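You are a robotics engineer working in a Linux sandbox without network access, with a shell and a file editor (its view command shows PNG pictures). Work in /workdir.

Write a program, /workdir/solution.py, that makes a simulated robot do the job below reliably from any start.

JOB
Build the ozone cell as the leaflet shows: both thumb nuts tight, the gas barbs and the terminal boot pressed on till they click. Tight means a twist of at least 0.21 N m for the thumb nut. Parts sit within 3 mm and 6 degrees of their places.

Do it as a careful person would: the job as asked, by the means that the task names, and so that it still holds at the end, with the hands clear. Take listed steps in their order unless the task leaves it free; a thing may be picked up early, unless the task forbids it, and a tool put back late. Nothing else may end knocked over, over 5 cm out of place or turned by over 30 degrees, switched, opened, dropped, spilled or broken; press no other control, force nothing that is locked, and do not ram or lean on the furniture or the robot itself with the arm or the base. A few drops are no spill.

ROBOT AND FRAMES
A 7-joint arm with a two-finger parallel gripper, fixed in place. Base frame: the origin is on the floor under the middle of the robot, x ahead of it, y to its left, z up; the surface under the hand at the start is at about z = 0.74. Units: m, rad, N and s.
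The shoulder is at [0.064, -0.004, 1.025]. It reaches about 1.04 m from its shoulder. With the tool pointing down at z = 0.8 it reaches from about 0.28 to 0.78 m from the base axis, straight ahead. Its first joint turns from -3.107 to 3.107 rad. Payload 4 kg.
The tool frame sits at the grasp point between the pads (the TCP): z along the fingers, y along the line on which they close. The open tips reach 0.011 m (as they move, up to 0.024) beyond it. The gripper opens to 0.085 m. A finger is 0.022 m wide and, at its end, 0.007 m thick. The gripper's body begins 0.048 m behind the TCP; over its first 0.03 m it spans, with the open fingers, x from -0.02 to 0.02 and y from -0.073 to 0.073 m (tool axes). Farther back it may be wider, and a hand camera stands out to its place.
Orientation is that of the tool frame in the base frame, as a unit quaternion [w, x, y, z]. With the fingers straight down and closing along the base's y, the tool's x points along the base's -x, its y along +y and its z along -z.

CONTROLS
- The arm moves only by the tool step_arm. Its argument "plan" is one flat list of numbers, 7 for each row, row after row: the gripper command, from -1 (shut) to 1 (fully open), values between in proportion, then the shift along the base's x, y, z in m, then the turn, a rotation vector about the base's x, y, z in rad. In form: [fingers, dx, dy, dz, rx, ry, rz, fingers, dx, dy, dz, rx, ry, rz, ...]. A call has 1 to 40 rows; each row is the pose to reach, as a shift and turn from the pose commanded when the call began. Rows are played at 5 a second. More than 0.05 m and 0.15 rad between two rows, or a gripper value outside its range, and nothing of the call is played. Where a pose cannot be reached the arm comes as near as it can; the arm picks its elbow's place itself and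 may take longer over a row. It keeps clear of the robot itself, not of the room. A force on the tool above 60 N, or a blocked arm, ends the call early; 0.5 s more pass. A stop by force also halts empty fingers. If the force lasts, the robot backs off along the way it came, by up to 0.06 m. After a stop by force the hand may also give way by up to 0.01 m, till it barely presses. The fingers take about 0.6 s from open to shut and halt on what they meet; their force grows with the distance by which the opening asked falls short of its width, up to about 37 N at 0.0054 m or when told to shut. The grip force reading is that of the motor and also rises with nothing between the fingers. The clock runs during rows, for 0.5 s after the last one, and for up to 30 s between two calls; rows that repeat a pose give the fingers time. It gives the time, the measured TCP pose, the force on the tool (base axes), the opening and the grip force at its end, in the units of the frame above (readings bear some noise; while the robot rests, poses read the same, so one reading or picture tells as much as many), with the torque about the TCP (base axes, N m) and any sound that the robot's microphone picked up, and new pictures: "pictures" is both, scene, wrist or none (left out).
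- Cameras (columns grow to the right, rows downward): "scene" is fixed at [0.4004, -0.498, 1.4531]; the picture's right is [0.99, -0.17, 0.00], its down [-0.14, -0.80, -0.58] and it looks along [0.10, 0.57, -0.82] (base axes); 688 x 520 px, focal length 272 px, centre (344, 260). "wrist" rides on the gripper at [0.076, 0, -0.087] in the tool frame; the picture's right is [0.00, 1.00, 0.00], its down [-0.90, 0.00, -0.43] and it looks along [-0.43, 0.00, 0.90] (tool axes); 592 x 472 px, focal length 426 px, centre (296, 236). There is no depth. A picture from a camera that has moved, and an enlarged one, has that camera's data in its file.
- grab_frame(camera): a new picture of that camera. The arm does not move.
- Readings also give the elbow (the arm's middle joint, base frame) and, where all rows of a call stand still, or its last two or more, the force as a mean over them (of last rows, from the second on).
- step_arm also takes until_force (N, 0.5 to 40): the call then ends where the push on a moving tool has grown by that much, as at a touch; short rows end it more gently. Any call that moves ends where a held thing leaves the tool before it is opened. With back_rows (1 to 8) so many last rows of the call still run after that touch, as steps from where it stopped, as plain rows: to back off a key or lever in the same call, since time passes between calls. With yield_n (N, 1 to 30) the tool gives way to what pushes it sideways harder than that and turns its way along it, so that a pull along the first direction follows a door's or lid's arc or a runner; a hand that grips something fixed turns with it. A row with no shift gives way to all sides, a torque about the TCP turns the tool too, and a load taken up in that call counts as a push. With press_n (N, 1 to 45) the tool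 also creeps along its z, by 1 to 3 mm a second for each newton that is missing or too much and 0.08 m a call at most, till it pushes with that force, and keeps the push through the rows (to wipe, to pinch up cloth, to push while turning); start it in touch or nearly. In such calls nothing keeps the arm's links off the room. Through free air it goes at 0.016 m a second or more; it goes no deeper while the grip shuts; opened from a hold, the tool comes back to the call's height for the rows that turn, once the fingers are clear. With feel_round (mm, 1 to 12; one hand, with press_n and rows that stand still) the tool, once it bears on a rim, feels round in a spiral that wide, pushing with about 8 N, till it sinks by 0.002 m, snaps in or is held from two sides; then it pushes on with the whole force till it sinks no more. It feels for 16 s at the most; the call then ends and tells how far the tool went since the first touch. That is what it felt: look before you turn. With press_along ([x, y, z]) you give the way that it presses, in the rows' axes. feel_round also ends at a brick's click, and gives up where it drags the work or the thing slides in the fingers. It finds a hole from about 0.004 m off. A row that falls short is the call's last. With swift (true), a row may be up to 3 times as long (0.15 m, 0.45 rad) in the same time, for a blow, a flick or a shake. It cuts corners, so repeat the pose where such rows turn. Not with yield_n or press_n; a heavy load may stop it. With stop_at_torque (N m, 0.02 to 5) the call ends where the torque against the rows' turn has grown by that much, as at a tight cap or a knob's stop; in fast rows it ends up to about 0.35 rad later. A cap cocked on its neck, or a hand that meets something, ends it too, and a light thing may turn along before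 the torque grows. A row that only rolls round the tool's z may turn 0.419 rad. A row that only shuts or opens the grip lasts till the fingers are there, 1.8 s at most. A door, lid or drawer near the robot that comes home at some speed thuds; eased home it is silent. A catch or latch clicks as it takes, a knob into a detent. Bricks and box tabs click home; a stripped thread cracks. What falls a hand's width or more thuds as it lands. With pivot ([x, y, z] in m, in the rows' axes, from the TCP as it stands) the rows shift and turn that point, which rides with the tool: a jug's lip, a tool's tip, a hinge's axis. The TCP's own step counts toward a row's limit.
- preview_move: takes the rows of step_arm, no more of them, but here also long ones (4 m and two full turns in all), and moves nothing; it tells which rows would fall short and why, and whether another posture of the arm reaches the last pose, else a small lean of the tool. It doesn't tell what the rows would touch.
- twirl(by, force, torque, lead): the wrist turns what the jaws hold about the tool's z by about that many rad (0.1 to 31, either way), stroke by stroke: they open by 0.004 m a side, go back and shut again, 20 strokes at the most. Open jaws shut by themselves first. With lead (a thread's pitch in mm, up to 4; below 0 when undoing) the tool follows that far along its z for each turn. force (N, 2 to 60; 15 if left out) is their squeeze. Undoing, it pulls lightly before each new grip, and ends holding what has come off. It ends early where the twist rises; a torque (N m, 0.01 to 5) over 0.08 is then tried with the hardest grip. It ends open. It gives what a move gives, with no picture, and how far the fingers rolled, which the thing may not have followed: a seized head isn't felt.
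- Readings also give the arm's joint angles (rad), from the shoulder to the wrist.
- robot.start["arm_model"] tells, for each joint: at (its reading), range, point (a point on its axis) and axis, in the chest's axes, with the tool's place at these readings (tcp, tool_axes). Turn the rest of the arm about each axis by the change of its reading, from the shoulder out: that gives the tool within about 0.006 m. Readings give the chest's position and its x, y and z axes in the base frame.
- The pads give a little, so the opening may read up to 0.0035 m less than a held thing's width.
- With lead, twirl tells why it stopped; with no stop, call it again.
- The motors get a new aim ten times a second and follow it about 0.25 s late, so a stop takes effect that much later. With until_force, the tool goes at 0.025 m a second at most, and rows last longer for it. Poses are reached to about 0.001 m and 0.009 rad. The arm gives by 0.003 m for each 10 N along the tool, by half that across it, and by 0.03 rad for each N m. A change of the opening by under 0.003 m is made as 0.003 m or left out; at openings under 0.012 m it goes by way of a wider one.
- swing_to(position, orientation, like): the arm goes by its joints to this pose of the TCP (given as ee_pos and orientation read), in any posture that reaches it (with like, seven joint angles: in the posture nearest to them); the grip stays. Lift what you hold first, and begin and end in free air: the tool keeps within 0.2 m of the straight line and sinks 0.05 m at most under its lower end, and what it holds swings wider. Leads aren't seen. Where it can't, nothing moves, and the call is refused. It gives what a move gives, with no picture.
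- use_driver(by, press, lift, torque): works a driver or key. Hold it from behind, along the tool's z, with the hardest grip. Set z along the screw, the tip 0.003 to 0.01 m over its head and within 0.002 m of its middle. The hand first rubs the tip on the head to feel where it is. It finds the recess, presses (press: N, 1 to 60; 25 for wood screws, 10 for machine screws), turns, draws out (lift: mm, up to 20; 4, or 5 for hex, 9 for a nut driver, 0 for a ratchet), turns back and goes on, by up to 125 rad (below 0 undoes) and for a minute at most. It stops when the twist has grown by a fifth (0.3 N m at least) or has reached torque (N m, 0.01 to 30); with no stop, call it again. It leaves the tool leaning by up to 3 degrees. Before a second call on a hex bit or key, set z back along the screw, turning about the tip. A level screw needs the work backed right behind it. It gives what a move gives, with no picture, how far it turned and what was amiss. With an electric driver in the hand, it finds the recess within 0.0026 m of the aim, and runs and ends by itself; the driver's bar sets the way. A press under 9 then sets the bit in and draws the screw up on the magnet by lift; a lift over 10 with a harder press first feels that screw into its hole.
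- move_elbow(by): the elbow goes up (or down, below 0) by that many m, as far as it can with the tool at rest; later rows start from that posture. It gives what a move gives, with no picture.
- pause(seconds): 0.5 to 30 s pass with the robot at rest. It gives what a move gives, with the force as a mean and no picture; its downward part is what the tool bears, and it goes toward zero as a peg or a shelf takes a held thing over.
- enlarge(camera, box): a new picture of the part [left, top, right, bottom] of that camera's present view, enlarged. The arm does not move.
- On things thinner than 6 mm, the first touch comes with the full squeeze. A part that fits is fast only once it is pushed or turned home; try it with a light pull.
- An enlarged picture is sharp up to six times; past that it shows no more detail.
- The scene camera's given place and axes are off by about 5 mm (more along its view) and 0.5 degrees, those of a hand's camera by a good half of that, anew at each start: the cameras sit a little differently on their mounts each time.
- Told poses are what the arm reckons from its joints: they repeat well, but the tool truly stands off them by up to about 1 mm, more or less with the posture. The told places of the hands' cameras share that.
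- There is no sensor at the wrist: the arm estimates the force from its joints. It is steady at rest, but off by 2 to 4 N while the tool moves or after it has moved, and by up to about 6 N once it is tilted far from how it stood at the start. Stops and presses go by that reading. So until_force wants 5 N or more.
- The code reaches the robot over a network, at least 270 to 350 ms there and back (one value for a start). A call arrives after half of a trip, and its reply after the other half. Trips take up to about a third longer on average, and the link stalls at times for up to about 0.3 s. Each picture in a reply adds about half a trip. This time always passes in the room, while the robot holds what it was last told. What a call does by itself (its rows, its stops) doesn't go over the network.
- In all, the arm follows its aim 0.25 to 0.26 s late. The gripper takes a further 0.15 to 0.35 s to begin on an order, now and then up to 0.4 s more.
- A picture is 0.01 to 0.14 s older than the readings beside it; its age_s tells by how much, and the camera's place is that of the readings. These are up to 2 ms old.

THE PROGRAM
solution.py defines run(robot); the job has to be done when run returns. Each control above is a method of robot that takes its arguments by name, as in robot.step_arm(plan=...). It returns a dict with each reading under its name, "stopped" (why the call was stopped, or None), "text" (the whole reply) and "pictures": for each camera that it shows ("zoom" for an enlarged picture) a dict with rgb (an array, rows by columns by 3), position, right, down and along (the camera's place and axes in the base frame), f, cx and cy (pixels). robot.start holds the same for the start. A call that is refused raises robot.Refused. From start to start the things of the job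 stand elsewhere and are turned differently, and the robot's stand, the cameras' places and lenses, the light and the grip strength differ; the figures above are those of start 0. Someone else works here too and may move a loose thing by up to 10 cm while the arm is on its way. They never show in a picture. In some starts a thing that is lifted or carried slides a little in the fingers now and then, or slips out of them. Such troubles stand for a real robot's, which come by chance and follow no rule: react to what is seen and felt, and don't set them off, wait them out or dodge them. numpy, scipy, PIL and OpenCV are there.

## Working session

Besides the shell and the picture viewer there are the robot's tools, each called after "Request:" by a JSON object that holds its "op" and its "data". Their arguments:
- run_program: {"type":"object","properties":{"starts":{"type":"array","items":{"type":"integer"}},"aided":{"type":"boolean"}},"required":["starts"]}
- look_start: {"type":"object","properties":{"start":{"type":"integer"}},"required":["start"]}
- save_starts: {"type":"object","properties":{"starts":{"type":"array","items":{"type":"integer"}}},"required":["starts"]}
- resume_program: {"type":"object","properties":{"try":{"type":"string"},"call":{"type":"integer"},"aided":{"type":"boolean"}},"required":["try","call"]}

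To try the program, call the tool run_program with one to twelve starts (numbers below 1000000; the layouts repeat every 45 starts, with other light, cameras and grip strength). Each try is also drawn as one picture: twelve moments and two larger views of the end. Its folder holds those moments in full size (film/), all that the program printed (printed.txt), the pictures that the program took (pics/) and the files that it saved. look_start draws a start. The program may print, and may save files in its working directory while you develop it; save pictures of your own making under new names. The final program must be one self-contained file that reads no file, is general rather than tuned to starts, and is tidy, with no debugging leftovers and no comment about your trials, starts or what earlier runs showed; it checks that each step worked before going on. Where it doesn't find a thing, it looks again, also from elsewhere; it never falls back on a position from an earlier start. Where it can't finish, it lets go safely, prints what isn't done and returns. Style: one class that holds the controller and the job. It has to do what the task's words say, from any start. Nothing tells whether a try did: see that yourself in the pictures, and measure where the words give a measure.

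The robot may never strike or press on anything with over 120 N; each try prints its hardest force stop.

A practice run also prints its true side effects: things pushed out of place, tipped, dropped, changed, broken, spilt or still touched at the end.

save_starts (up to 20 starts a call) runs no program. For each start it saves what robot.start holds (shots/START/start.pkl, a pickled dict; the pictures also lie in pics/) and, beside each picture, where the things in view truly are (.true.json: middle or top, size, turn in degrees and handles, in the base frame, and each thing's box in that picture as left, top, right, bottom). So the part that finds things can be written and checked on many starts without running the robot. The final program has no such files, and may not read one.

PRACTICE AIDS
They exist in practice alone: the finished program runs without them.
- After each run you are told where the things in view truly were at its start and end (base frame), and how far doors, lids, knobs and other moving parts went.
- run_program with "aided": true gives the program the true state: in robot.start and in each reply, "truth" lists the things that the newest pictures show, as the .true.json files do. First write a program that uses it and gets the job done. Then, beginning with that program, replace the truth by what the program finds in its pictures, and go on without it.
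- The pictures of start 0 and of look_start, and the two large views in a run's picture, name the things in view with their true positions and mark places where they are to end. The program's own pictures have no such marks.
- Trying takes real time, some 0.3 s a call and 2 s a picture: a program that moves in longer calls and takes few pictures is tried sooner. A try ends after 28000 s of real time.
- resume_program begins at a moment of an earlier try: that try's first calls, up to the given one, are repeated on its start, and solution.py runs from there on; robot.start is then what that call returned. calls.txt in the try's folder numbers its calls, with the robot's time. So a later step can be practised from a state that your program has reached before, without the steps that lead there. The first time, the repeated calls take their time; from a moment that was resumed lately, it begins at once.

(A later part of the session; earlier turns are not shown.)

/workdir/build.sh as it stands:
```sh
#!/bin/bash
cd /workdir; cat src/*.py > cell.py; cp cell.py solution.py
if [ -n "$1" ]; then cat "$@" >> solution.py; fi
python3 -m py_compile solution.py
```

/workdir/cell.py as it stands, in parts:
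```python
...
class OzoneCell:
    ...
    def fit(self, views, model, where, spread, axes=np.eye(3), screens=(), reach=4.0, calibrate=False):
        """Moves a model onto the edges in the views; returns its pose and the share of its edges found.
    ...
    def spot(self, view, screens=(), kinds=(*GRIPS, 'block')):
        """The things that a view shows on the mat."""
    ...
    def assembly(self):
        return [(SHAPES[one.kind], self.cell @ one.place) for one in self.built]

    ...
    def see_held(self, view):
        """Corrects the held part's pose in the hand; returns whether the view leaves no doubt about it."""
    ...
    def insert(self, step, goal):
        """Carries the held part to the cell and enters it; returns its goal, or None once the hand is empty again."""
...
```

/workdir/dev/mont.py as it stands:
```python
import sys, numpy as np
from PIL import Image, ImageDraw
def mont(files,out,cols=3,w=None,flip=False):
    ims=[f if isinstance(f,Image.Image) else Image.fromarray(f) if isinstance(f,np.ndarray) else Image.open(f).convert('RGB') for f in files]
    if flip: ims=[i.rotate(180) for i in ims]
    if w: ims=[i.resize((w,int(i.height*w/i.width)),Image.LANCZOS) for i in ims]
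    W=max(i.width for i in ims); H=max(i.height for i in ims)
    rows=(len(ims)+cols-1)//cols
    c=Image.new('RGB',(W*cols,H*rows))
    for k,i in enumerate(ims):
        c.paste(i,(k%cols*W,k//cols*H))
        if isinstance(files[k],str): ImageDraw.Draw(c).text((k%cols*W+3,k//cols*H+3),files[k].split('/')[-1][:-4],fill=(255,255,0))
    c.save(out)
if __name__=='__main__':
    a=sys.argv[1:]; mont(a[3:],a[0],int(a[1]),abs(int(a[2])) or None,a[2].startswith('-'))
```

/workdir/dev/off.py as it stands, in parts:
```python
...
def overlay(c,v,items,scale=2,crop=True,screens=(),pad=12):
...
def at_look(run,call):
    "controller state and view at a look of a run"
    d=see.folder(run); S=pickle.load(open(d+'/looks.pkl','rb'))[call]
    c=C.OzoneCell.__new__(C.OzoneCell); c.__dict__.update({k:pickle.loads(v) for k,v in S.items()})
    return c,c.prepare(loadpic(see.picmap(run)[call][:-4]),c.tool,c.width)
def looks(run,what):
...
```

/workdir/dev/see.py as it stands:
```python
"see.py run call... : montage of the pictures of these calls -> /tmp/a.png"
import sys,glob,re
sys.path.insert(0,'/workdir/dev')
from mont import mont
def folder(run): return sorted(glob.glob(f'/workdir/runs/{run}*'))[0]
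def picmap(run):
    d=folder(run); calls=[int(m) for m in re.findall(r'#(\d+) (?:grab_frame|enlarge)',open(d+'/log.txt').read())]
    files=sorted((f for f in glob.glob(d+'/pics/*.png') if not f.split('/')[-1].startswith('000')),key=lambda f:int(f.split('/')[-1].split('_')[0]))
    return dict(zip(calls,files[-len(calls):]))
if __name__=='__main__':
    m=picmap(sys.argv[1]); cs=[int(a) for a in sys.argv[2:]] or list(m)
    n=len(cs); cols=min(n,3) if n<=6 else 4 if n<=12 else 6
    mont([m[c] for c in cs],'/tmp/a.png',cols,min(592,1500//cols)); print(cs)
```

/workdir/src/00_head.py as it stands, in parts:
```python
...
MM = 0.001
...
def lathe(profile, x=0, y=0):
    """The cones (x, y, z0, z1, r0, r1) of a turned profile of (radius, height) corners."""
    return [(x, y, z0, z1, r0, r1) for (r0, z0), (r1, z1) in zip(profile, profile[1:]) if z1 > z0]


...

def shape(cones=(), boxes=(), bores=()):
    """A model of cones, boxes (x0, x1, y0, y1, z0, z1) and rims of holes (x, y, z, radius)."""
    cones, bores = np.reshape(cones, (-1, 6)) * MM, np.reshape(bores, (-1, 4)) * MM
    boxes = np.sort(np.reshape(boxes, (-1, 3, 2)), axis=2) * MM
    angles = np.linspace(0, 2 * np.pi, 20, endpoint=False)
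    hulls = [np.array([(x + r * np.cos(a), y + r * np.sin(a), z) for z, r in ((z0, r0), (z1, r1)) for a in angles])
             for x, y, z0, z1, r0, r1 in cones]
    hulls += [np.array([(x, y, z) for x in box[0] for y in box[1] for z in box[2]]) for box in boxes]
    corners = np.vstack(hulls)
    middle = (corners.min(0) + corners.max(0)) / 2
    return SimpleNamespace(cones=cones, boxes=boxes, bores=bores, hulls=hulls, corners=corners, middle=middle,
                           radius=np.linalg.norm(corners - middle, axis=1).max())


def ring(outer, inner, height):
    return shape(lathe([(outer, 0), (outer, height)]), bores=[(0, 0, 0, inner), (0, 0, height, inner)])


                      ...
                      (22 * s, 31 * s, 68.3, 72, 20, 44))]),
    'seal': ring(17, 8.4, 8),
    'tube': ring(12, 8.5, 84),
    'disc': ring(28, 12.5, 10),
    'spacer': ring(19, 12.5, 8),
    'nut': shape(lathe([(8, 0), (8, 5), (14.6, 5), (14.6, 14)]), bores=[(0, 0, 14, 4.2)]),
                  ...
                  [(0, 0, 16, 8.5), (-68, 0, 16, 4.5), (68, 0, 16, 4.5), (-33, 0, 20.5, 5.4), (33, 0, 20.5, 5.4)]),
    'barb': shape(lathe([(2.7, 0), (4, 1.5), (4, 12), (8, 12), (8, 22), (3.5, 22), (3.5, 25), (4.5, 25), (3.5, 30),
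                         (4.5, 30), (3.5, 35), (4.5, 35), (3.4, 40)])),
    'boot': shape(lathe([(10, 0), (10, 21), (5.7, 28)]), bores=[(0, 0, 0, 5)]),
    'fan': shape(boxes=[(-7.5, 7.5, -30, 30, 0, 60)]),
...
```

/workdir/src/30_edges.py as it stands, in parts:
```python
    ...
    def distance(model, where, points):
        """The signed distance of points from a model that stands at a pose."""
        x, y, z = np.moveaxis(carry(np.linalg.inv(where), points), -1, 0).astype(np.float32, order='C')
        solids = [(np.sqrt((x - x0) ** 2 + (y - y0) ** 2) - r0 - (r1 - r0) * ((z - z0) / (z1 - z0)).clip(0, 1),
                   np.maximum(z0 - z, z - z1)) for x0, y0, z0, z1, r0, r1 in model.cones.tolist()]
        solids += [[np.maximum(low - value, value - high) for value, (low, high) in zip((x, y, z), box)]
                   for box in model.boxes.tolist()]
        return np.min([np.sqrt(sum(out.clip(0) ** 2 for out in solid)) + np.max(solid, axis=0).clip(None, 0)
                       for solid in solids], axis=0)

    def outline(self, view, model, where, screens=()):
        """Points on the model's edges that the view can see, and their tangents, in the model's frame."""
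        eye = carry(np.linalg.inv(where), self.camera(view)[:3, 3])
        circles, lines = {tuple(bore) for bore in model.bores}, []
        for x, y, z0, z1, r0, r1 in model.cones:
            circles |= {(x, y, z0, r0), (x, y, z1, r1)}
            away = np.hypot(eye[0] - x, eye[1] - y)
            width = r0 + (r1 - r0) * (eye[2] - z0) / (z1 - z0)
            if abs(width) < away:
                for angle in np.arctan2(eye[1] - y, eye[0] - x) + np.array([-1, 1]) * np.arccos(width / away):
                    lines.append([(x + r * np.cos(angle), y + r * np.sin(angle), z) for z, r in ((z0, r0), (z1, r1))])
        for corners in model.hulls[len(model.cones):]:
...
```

View /tmp/a.png

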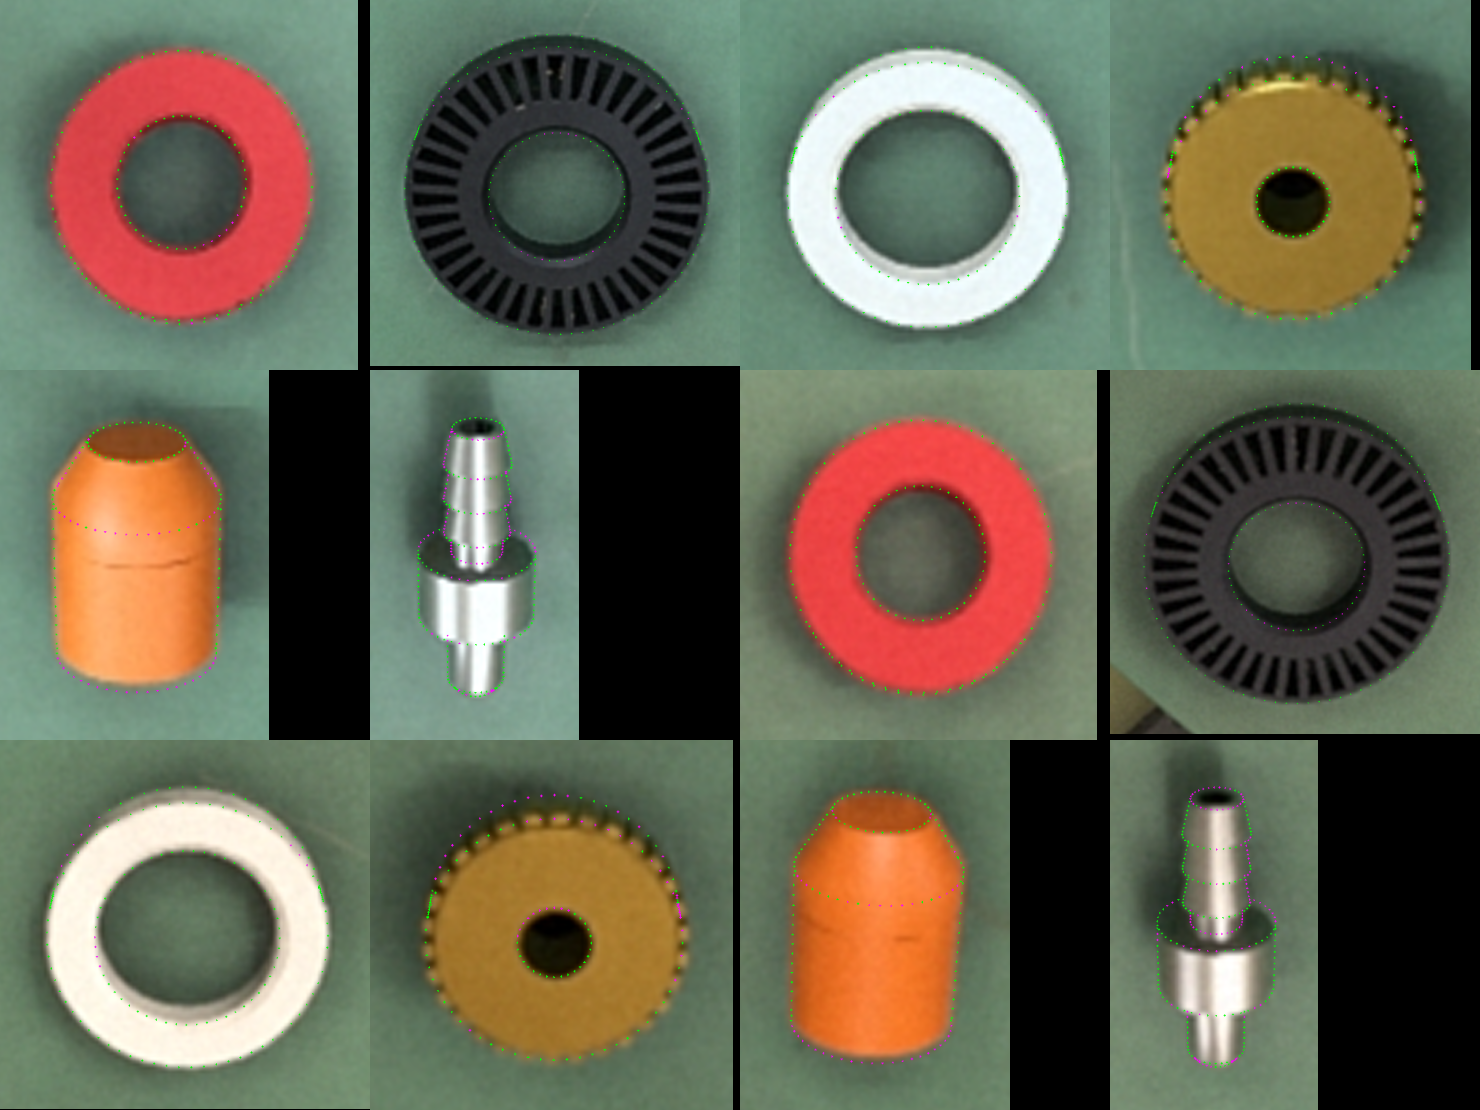

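```bash
cd /workdir && cat > dev/refine.py <<'E'
import sys; sys.path.insert(0,'/workdir/dev')
from off import *
MOD={
'barb':(lambda p:shape(lathe([(p[0],0),(p[1],p[2]),(p[1],p[3]),(p[4],p[3]),(p[4],p[5]),(p[6],p[5]),(p[6],p[7]),(p[8],p[7]),(p[9],p[10]),(p[8],p[10]),(p[9],p[11]),(p[8],p[11]),(p[12],40)]),bores=[(0,0,40,p[13])]),[2.7,4,1.5,12,8,22,3.5,25,4.5,3.5,30,35,3.4,2.2]),
'boot':(lambda p:shape(lathe([(p[0],0),(p[1],p[2]),(p[3],p[4])]),bores=[(0,0,0,5)]),[10,10,21,5.7,28]),
'nut':(lambda p:shape(lathe([(8,0),(8,p[0]),(p[1],p[0]),(p[2],14)]),bores=[(0,0,14,p[3])]),[5,14.6,14.6,4.2]),
'disc':(lambda p:shape(lathe([(p[0],0),(p[0],p[1])]),bores=[(0,0,p[2],p[3]),(0,0,p[4],p[5])]),[28,10,0,12.5,10,12.5]),
'spacer':(lambda p:shape(lathe([(p[0],0),(p[0],p[1])]),bores=[(0,0,p[2],p[3]),(0,0,p[4],p[5])]),[19,8,0,12.5,8,12.5]),
'seal':(lambda p:shape(lathe([(p[0],0),(p[0],p[1])]),bores=[(0,0,p[2],p[3]),(0,0,p[4],p[5])]),[17,8,0,8.4,8,8.4]),
}
for kind in sys.argv[1:]:
    cases=[]
    for r in ('023_start0','023_start1','023_start3'):
        for k,call in [x for x in looks(r,'confirm') if x[0]==kind][:2]:
            c,v=at_look(r,call); f=[t for t in c.spot(v,c.assembly()) if t.kind==kind]
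            if f: cases.append((c,v,min(f,key=lambda t:t.range).pose,(.002,.002,.0005,.002,.002,.03),np.eye(3)))
        for k,call in [x for x in looks(r,'see_held') if x[0]==kind][:2]:
            c,v=at_look(r,call)
            if kind!='seal': c.see_held(v); cases.append((c,v,c.tool@c.held.pose,(.0007,.0007,.0007,.005,.005,.005),c.tool[:3,:3]))
    f,p=MOD[kind]; p=np.array(p,float)
    def score(p):
        m=f(p); return np.array([c.fit([v],m,T,s,ax,reach=2.5)[1] for c,v,T,s,ax in cases])
    best=score(p); print(kind,best,best.mean())
    for st in (0.6,0.3,0.3,0.15):
        for i in range(len(p)):
            for d in (st,-st):
                moved=False
                while True:
                    q=p.copy(); q[i]+=d; s=score(q)
                    if s.mean()>best.mean()+0.002: p,best,moved=q,s,True
                    else: break
                if moved: break
    print('  ',p,best,best.mean())
E
(timeout 550 python3 dev/refine.py barb seal > /tmp/r1 & timeout 550 python3 dev/refine.py boot nut disc spacer > /tmp/r2; wait; cat /tmp/r1 /tmp/r2)
```

```text
barb [0.57 0.61 0.78 0.63 0.7  0.78 0.62 0.49 0.72 0.63] 0.6543547144947333
   [ 3.15  4.    1.5  12.    7.85 21.1   3.5  25.    4.5   3.5  30.   35.    3.55  2.2 ] [0.66 0.65 0.85 0.77 0.74 0.86 0.65 0.55 0.79 0.75] 0.7280023461491052
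seal [0.9  0.84 0.94 0.82 0.95 0.82] 0.877553597745671
   [16.85  7.7   0.    8.4   7.4   8.4 ] [0.91 0.87 0.95 0.87 0.93 0.86] 0.8976511823872221
boot [0.64 0.76 0.65 0.77 0.68 0.75 0.72] 0.71053490490614
   [ 9.7  10.15 21.    5.85 28.  ] [0.7  0.77 0.71 0.76 0.75 0.78 0.75] 0.7451048245263622
nut [0.73 0.59 0.68 0.63 0.59 0.53 0.65 0.73 0.62 0.6  0.68 0.69] 0.6440915176429328
   [ 4.55 14.6  14.6   4.2 ] [0.72 0.61 0.7  0.68 0.59 0.53 0.68 0.7  0.63 0.6  0.71 0.69] 0.653900263577513
disc [0.88 0.87 0.63 0.7  0.88 0.87 0.72 0.72 0.83 0.84 0.6  0.62] 0.7621172507766018
   [27.85 10.6   0.   12.5  10.   12.5 ] [0.93 0.92 0.75 0.8  0.95 0.96 0.83 0.8  0.9  0.91 0.71 0.75] 0.8496675385522657
spacer [0.88 0.88 0.58 0.52 0.89 0.89 0.6  0.63 0.86 0.85 0.65 0.67] 0.7430296062678271
   [18.85  8.6   0.   12.5   8.   12.5 ] [0.88 0.89 0.63 0.58 0.9  0.92 0.81 0.8  0.88 0.87 0.76 0.75] 0.8072215945632717
```

```bash
cd /workdir && python3 - <<'E'
import sys; sys.path.insert(0,'/workdir/dev')
from off import *
for kind,R,H,rs in (('disc',27.85,10,np.arange(12,14.6,.3)),('spacer',18.85,8,np.arange(12,14.6,.3)),('seal',16.85,8,np.arange(7.8,10,.3))):
    cases=[]
    for r in ('023_start0','023_start1','023_start3'):
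        for k,call in [x for x in looks(r,'confirm') if x[0]==kind][:2]:
            c,v=at_look(r,call); f=[t for t in c.spot(v,c.assembly()) if t.kind==kind]
            if f: cases.append((c,v,min(f,key=lambda t:t.range).pose,(.002,.002,.0005,.002,.002,.03),np.eye(3)))
        for k,call in [x for x in looks(r,'see_held') if x[0]==kind][:2]:
            c,v=at_look(r,call)
            if kind!='seal': c.see_held(v); cases.append((c,v,c.tool@c.held.pose,(.0007,.0007,.0007,.005,.005,.005),c.tool[:3,:3]))
    for b in rs:
        s=np.array([c.fit([v],ring(R,b,H),T,s,ax,reach=2.5)[1] for c,v,T,s,ax in cases]); print(kind,round(b,1),s,s.mean().round(3))
ims=[]
for r in ('023_start0','023_start3'):
  for kind in ('spacer','disc'):
    call=[x for x in looks(r,'see_held') if x[0]==kind][1][1]; c,v=at_look(r,call); c.see_held(v); im=overlay(c,v,[(kind,c.tool@c.held.pose)],4); ims.append(cv2.resize(im,None,fx=700/im.shape[1],fy=700/im.shape[1],interpolation=cv2.INTER_AREA))
mont(ims,'/tmp/a.png',2)
E
```

```text
disc 12.0 [0.82 0.81 0.67 0.69 0.82 0.83 0.74 0.74 0.79 0.79 0.63 0.67] 0.752
disc 12.3 [0.88 0.86 0.64 0.69 0.87 0.87 0.73 0.73 0.83 0.85 0.61 0.63] 0.765
disc 12.6 [0.89 0.88 0.64 0.67 0.9  0.88 0.71 0.7  0.84 0.86 0.59 0.63] 0.765
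disc 12.9 [0.82 0.81 0.64 0.67 0.84 0.83 0.69 0.68 0.78 0.81 0.58 0.62] 0.731
disc 13.2 [0.76 0.76 0.65 0.68 0.78 0.79 0.71 0.71 0.75 0.75 0.61 0.63] 0.715
disc 13.5 [0.84 0.83 0.67 0.68 0.87 0.86 0.73 0.75 0.81 0.81 0.62 0.66] 0.762
disc 13.8 [0.94 0.93 0.76 0.8  0.95 0.96 0.86 0.85 0.91 0.9  0.69 0.72] 0.857
disc 14.1 [0.88 0.88 0.7  0.71 0.88 0.89 0.72 0.71 0.85 0.87 0.64 0.67] 0.783
disc 14.4 [0.75 0.75 0.57 0.59 0.74 0.76 0.61 0.61 0.73 0.74 0.53 0.56] 0.663
spacer 12.0 [0.79 0.8  0.59 0.6  0.8  0.81 0.66 0.67 0.8  0.8  0.64 0.65] 0.717
spacer 12.3 [0.89 0.88 0.59 0.56 0.89 0.88 0.63 0.65 0.86 0.85 0.65 0.66] 0.749
spacer 12.6 [0.85 0.85 0.55 0.54 0.88 0.87 0.61 0.63 0.81 0.81 0.62 0.63] 0.721
spacer 12.9 [0.73 0.75 0.54 0.54 0.77 0.77 0.66 0.65 0.71 0.71 0.63 0.63] 0.673
spacer 13.2 [0.66 0.67 0.53 0.52 0.7  0.71 0.64 0.62 0.65 0.65 0.61 0.6 ] 0.63
spacer 13.5 [0.66 0.68 0.57 0.53 0.72 0.75 0.62 0.63 0.65 0.69 0.6  0.59] 0.641
spacer 13.8 [0.71 0.72 0.7  0.58 0.78 0.81 0.71 0.75 0.69 0.74 0.67 0.66] 0.711
spacer 14.1 [0.72 0.71 0.65 0.57 0.77 0.77 0.66 0.68 0.68 0.72 0.72 0.74] 0.7
spacer 14.4 [0.68 0.68 0.5  0.47 0.7  0.69 0.59 0.6  0.64 0.66 0.61 0.61] 0.618
seal 7.8 [0.71 0.71 0.7  0.72 0.7  0.68] 0.704
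seal 8.1 [0.81 0.78 0.82 0.79 0.85 0.76] 0.8
seal 8.4 [0.91 0.84 0.95 0.84 0.94 0.83] 0.884
seal 8.7 [0.82 0.82 0.91 0.82 0.86 0.75] 0.832
seal 9.0 [0.71 0.72 0.75 0.74 0.72 0.68] 0.719
seal 9.3 [0.63 0.66 0.65 0.69 0.63 0.6 ] 0.643
seal 9.6 [0.6  0.62 0.62 0.63 0.61 0.58] 0.608
seal 9.9 [0.59 0.6  0.61 0.61 0.6  0.57] 0.596
```

View /tmp/a.png

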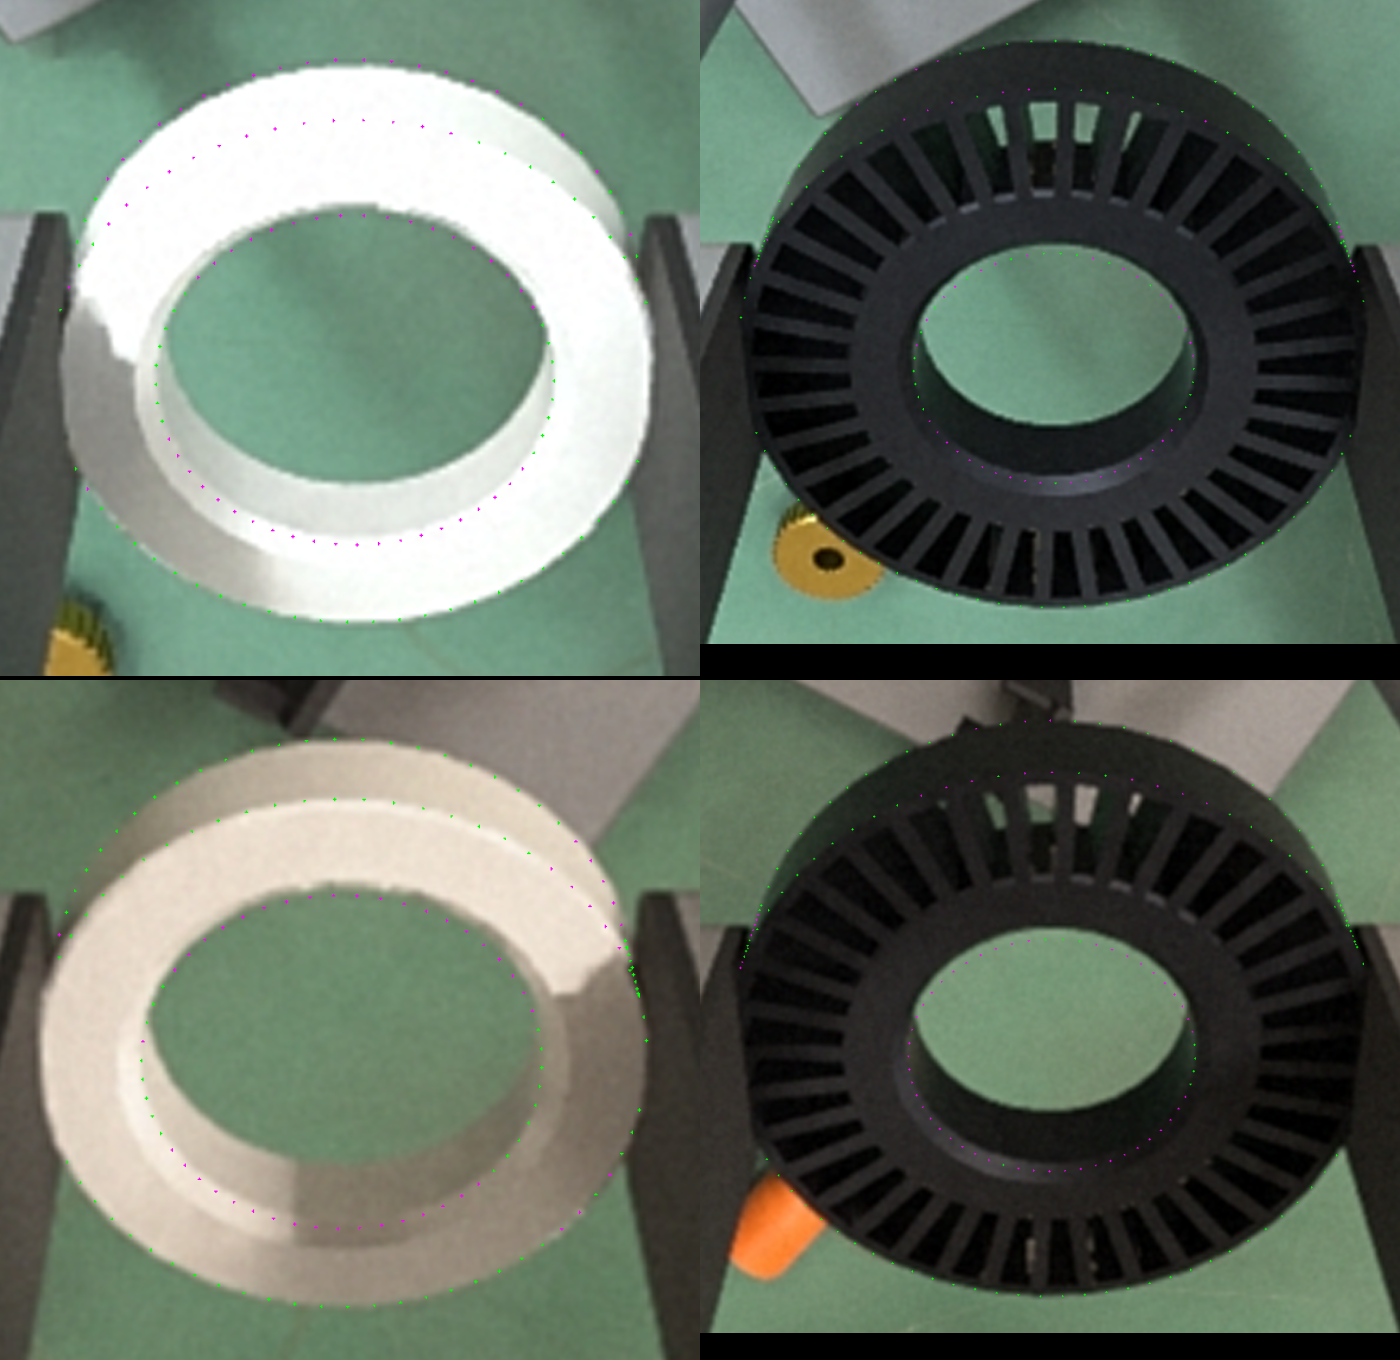

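```bash
cd /workdir && python3 - <<'E'
import re
p='src/00_head.py'; s=open(p).read()
s=s.replace('''def shape(cones=(), boxes=(), bores=()):
    """A model of cones, boxes (x0, x1, y0, y1, z0, z1) and rims of holes (x, y, z, radius)."""
    cones, bores = np.reshape(cones, (-1, 6)) * MM, np.reshape(bores, (-1, 4)) * MM
''','''def shape(cones=(), boxes=(), rims=(), bore=()):
    """A model of cones, boxes (x0, x1, y0, y1, z0, z1), rims of holes (x, y, z, radius) and a bore's profile."""
    rims = np.reshape([*rims, *((0, 0, z, r) for r, z in bore)], (-1, 4)) * MM
    cones, bore = np.reshape(cones, (-1, 6)) * MM, np.reshape(bore, (-1, 2)) * MM
''')
s=s.replace('''    return SimpleNamespace(cones=cones, boxes=boxes, bores=bores, hulls=hulls, corners=corners, middle=middle,
                           radius=np.linalg.norm(corners - middle, axis=1).max())''','''    return SimpleNamespace(cones=cones, boxes=boxes, rims=rims, bore=bore, hulls=hulls, corners=corners,
                           middle=middle, radius=np.linalg.norm(corners - middle, axis=1).max())''')
s=s.replace('''def ring(outer, inner, height):
    return shape(lathe([(outer, 0), (outer, height)]), bores=[(0, 0, 0, inner), (0, 0, height, inner)])''','''def ring(outer, inner, height, chamfer):
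    return shape(lathe([(outer, 0), (outer, height)]),
                 bore=[(inner + chamfer, 0), (inner, chamfer), (inner, height - chamfer), (inner + chamfer, height)])''')
s=s.replace("ring(17, 8.4, 8)","ring(16.9, 7.9, 8, 0.5)").replace("ring(12, 8.5, 84)","ring(12, 8.5, 84, 0)").replace("ring(28, 12.5, 10)","ring(27.9, 12.3, 10, 1.5)").replace("ring(19, 12.5, 8)","ring(18.9, 12.3, 8, 1.5)")
s=s.replace("bores=[","rims=[")
s=s.replace('''shape(lathe([(2.7, 0), (4, 1.5), (4, 12), (8, 12), (8, 22), (3.5, 22), (3.5, 25), (4.5, 25), (3.5, 30),
                         (4.5, 30), (3.5, 35), (4.5, 35), (3.4, 40)])),''','''shape(lathe([(3.1, 0), (4, 1.5), (4, 12), (7.9, 12), (7.9, 21), (3.5, 21), (3.5, 25), (4.5, 25), (3.5, 30),
                         (4.5, 30), (3.5, 35), (4.5, 35), (3.5, 40)]), rims=[(0, 0, 40, 2.2)]),''')
s=s.replace("lathe([(10, 0), (10, 21), (5.7, 28)])","lathe([(9.7, 0), (10.1, 21), (5.8, 28)])")
open(p,'w').write(s)
p='src/30_edges.py'; s=open(p).read()
s=s.replace('''        return np.min([np.sqrt(sum(out.clip(0) ** 2 for out in solid)) + np.max(solid, axis=0).clip(None, 0)
                       for solid in solids], axis=0)
''','''        nearest = np.min([np.sqrt(sum(out.clip(0) ** 2 for out in solid)) + np.max(solid, axis=0).clip(None, 0)
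                          for solid in solids], axis=0)
        return np.maximum(nearest, np.interp(z, *model.bore.T[::-1]) - np.hypot(x, y)) if len(model.bore) else nearest
''').replace("{tuple(bore) for bore in model.bores}","{tuple(rim) for rim in model.rims}")
open(p,'w').write(s)
E
./build.sh && python3 - <<'E'
import sys; sys.path.insert(0,'/workdir/dev')
from off import *
for kind,opts in (('disc',[(27.9,12.3,10,1.5),(27.9,12.5,10,1.3),(27.9,12.15,10,1.65)]),('spacer',[(18.9,12.3,8,1.5),(18.9,12.5,8,1.3),(18.9,12.4,8,1.5),(18.9,12.15,8,1.65)]),('seal',[(16.9,7.9,8,.5),(16.9,8.4,8,0),(16.9,7.6,8,.8),(16.9,8.2,8,.3)]),('tube',[(12,8.5,84,0),(12,8.3,84,0),(12,8.3,84,.5),(12,8.3,84,1),(11.85,8.3,84,1.3)])):
    cases=[]
    for r in ('023_start0','023_start1','023_start3'):
        for k,call in [x for x in looks(r,'confirm') if x[0]==kind][:2]:
            c,v=at_look(r,call); f=[t for t in c.spot(v,c.assembly()) if t.kind==kind]
            if f: cases.append((c,v,min(f,key=lambda t:t.range).pose,(.002,.002,.0005,.002,.002,.03),np.eye(3)))
        for k,call in [x for x in looks(r,'see_held') if x[0]==kind][:2]:
            c,v=at_look(r,call)
            c.see_held(v); cases.append((c,v,c.tool@c.held.pose,(.0007,.0007,.0007,.005,.005,.005),c.tool[:3,:3]))
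    for o in opts:
        s=np.array([c.fit([v],ring(*o),T,s,ax,reach=2.5)[1] for c,v,T,s,ax in cases]); print(kind,o,s,s.mean().round(3))
E
```

```text
disc (27.9, 12.3, 10, 1.5) [0.88 0.87 0.67 0.68 0.88 0.89 0.73 0.73 0.85 0.84 0.6  0.6 ] 0.768
disc (27.9, 12.5, 10, 1.3) [0.93 0.93 0.78 0.79 0.94 0.95 0.83 0.84 0.9  0.89 0.69 0.7 ] 0.846
disc (27.9, 12.15, 10, 1.65) [0.82 0.81 0.65 0.65 0.82 0.82 0.71 0.72 0.8  0.78 0.57 0.56] 0.727
spacer (18.9, 12.3, 8, 1.5) [0.76 0.77 0.61 0.56 0.79 0.81 0.65 0.65 0.75 0.78 0.63 0.64] 0.7
spacer (18.9, 12.5, 8, 1.3) [0.78 0.79 0.73 0.68 0.83 0.85 0.74 0.77 0.76 0.79 0.69 0.71] 0.761
spacer (18.9, 12.4, 8, 1.5) [0.79 0.79 0.66 0.61 0.82 0.83 0.68 0.7  0.76 0.79 0.63 0.67] 0.727
spacer (18.9, 12.15, 8, 1.65) [0.71 0.71 0.57 0.54 0.74 0.76 0.64 0.62 0.71 0.74 0.59 0.6 ] 0.661
seal (16.9, 7.9, 8, 0.5) [0.68 0.66 0.49 0.38 0.67 0.65 0.43 0.41 0.7  0.67 0.38 0.36] 0.54
seal (16.9, 8.4, 8, 0) [0.82 0.77 0.58 0.42 0.84 0.77 0.48 0.48 0.84 0.76 0.43 0.45] 0.637
seal (16.9, 7.6, 8, 0.8) [0.63 0.63 0.47 0.36 0.63 0.61 0.41 0.41 0.63 0.63 0.4  0.41] 0.518
seal (16.9, 8.2, 8, 0.3) [0.78 0.75 0.54 0.43 0.79 0.75 0.49 0.42 0.81 0.76 0.43 0.44] 0.615
tube (12, 8.5, 84, 0) [0.96 0.91 0.95 0.82 0.95 0.88] 0.91
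tube (12, 8.3, 84, 0) [0.91 0.79 0.89 0.69 0.9  0.76] 0.823
tube (12, 8.3, 84, 0.5) [0.87 0.75 0.87 0.71 0.87 0.74] 0.802
tube (12, 8.3, 84, 1) [0.73 0.72 0.72 0.65 0.72 0.68] 0.703
tube (11.85, 8.3, 84, 1.3) [0.69 0.69 0.71 0.66 0.68 0.62] 0.675
```

```bash
cd /workdir && python3 - <<'E'
import sys; sys.path.insert(0,'/workdir/dev')
from off import *
for kind,opts in (('disc',[(27.9,12.5,10,1.3),(27.9,12.65,10,1.2),(27.9,12.8,10,1.0),(27.9,12.6,10,1.3)]),('spacer',[(18.9,12.5,8,1.3),(18.9,12.65,8,1.2),(18.9,12.8,8,1.0),(18.9,12.6,8,1.3)]),('seal',[(16.9,8.4,8,0),(16.9,8.1,8,1),(16.9,8.1,8,1.3),(16.9,8.3,8,1),(16.9,8.3,8,.7),(16.9,7.9,8,1.3)])):
    cases=[]
    for r in ('023_start0','023_start1','023_start3'):
        for k,call in [x for x in looks(r,'confirm') if x[0]==kind][:2]:
            c,v=at_look(r,call); f=[t for t in c.spot(v,c.assembly()) if t.kind==kind]
            if f: cases.append((c,v,min(f,key=lambda t:t.range).pose,(.002,.002,.0005,.002,.002,.03),np.eye(3)))
        for k,call in [x for x in looks(r,'see_held') if x[0]==kind][:2]:
            c,v=at_look(r,call)
            c.see_held(v); cases.append((c,v,c.tool@np.diag([1,min(1,c.width/.034) if kind=='seal' else 1,1,1])@c.held.pose,(.0007,.0007,.0007,.005,.005,.005),c.tool[:3,:3]))
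    for o in opts:
        s=np.array([c.fit([v],ring(*o),T,s,ax,reach=2.5)[1] for c,v,T,s,ax in cases]); print(kind,o,s,s.mean().round(3))
ims=[]
for c,v,T,s,ax in cases[1:4]:
    im=overlay(c,v,[(ring(16.9,8.4,8,0),T)],5); ims.append(cv2.resize(im,None,fx=500/im.shape[1],fy=500/im.shape[1],interpolation=cv2.INTER_AREA))
mont(ims,'/tmp/a.png',3)
E
```

```text
disc (27.9, 12.5, 10, 1.3) [0.93 0.93 0.78 0.79 0.94 0.95 0.83 0.84 0.9  0.89 0.69 0.7 ] 0.846
disc (27.9, 12.65, 10, 1.2) [0.94 0.93 0.83 0.84 0.95 0.95 0.88 0.88 0.9  0.9  0.75 0.77] 0.877
disc (27.9, 12.8, 10, 1.0) [0.9  0.9  0.78 0.79 0.92 0.92 0.82 0.83 0.86 0.86 0.7  0.72] 0.834
disc (27.9, 12.6, 10, 1.3) [0.94 0.93 0.82 0.83 0.94 0.95 0.86 0.87 0.9  0.91 0.74 0.77] 0.872
spacer (18.9, 12.5, 8, 1.3) [0.78 0.79 0.73 0.68 0.83 0.85 0.74 0.77 0.76 0.79 0.69 0.71] 0.761
spacer (18.9, 12.65, 8, 1.2) [0.77 0.78 0.77 0.71 0.81 0.82 0.8  0.81 0.72 0.77 0.73 0.74] 0.77
spacer (18.9, 12.8, 8, 1.0) [0.72 0.72 0.72 0.64 0.76 0.78 0.71 0.76 0.67 0.72 0.62 0.67] 0.708
spacer (18.9, 12.6, 8, 1.3) [0.78 0.78 0.76 0.71 0.82 0.83 0.77 0.79 0.74 0.78 0.72 0.73] 0.768
seal (16.9, 8.4, 8, 0) [0.82 0.77 0.56 0.63 0.84 0.77 0.67 0.64 0.84 0.76 0.64 0.59] 0.711
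seal (16.9, 8.1, 8, 1) [0.62 0.62 0.45 0.5  0.58 0.65 0.42 0.5  0.6  0.62 0.46 0.5 ] 0.543
seal (16.9, 8.1, 8, 1.3) [0.57 0.59 0.46 0.57 0.54 0.59 0.49 0.58 0.56 0.58 0.53 0.46] 0.543
seal (16.9, 8.3, 8, 1) [0.65 0.67 0.52 0.57 0.62 0.68 0.58 0.57 0.64 0.65 0.57 0.58] 0.608
seal (16.9, 8.3, 8, 0.7) [0.71 0.71 0.53 0.55 0.69 0.71 0.48 0.53 0.7  0.7  0.51 0.54] 0.612
seal (16.9, 7.9, 8, 1.3) [0.53 0.56 0.43 0.51 0.49 0.58 0.46 0.5  0.5  0.54 0.5  0.43] 0.502
```

View /tmp/a.png

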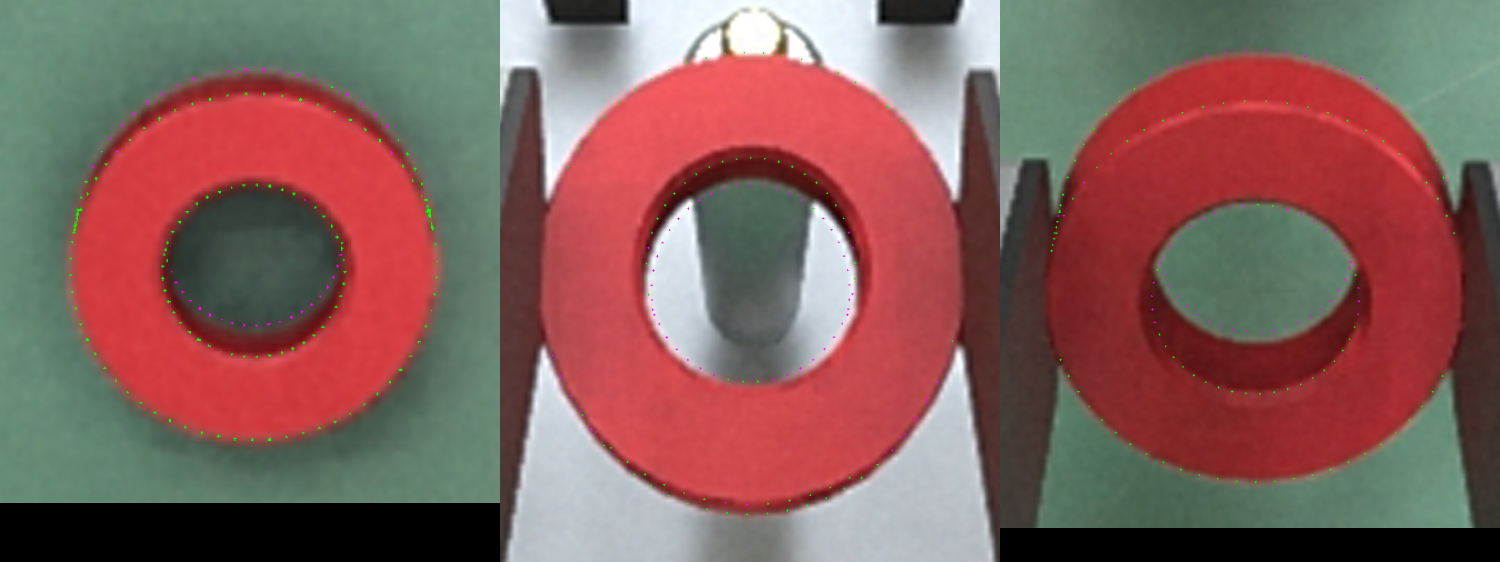

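```bash
cd /workdir && python3 - <<'E'
import sys; sys.path.insert(0,'/workdir/dev')
from off import *
kind='seal'
for sq in (0,1):
    cases=[]
    for r in ('023_start0','023_start1','023_start3'):
        for k,call in [x for x in looks(r,'confirm') if x[0]==kind][:2]:
            c,v=at_look(r,call); f=[t for t in c.spot(v,c.assembly()) if t.kind==kind]
            if f: cases.append((c,v,min(f,key=lambda t:t.range).pose,(.002,.002,.0005,.002,.002,.03),np.eye(3)))
        for k,call in [x for x in looks(r,'see_held') if x[0]==kind][:2]:
            c,v=at_look(r,call)
            c.see_held(v); cases.append((c,v,c.tool@np.diag([1,min(1,c.width/.034) if sq else 1,1,1])@c.held.pose,(.0007,.0007,.0007,.005,.02,.005),c.tool[:3,:3]))
    print([x[0].width for x in cases])
    for o in [(16.9,8.4,8,0),(16.9,8.6,8,0),(16.9,8.6,8,.6),(16.9,8.5,8,.9),(16.9,8.65,8,1.2),(16.9,8.8,8,0)]:
        s=np.array([c.fit([v],ring(*o),T,s,ax,reach=2.5)[1] for c,v,T,s,ax in cases]); print(sq,o,s,s.mean().round(3))
E
```

```text
[0.042, 0.0424, 0.0316, 0.0312, 0.0424, 0.0424, 0.0316, 0.032, 0.0417, 0.0423, 0.0316, 0.032]
0 (16.9, 8.4, 8, 0) [0.82 0.77 0.6  0.44 0.84 0.77 0.53 0.48 0.84 0.76 0.48 0.44] 0.647
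0 (16.9, 8.6, 8, 0) [0.83 0.78 0.58 0.42 0.86 0.79 0.55 0.43 0.83 0.77 0.43 0.46] 0.645
0 (16.9, 8.6, 8, 0.6) [0.7  0.72 0.55 0.46 0.71 0.73 0.54 0.53 0.69 0.68 0.43 0.45] 0.598
0 (16.9, 8.5, 8, 0.9) [0.68 0.71 0.58 0.47 0.69 0.7  0.54 0.53 0.67 0.67 0.41 0.49] 0.596
0 (16.9, 8.65, 8, 1.2) [0.67 0.68 0.47 0.33 0.69 0.67 0.48 0.37 0.66 0.62 0.37 0.42] 0.537
0 (16.9, 8.8, 8, 0) [0.78 0.78 0.57 0.43 0.83 0.77 0.54 0.45 0.78 0.72 0.45 0.46] 0.628
[0.042, 0.0424, 0.0316, 0.0312, 0.0424, 0.0424, 0.0316, 0.032, 0.0417, 0.0423, 0.0316, 0.032]
1 (16.9, 8.4, 8, 0) [0.82 0.77 0.57 0.63 0.84 0.77 0.71 0.64 0.84 0.76 0.69 0.55] 0.716
1 (16.9, 8.6, 8, 0) [0.83 0.78 0.6  0.65 0.86 0.79 0.77 0.63 0.83 0.77 0.76 0.5 ] 0.731
1 (16.9, 8.6, 8, 0.6) [0.7  0.72 0.61 0.67 0.71 0.73 0.72 0.68 0.69 0.68 0.7  0.62] 0.685
1 (16.9, 8.5, 8, 0.9) [0.68 0.71 0.64 0.7  0.69 0.7  0.77 0.76 0.67 0.67 0.71 0.68] 0.698
1 (16.9, 8.65, 8, 1.2) [0.67 0.68 0.62 0.57 0.69 0.67 0.69 0.58 0.66 0.62 0.64 0.68] 0.648
1 (16.9, 8.8, 8, 0) [0.78 0.78 0.65 0.65 0.83 0.77 0.7  0.61 0.78 0.72 0.72 0.53] 0.71
```

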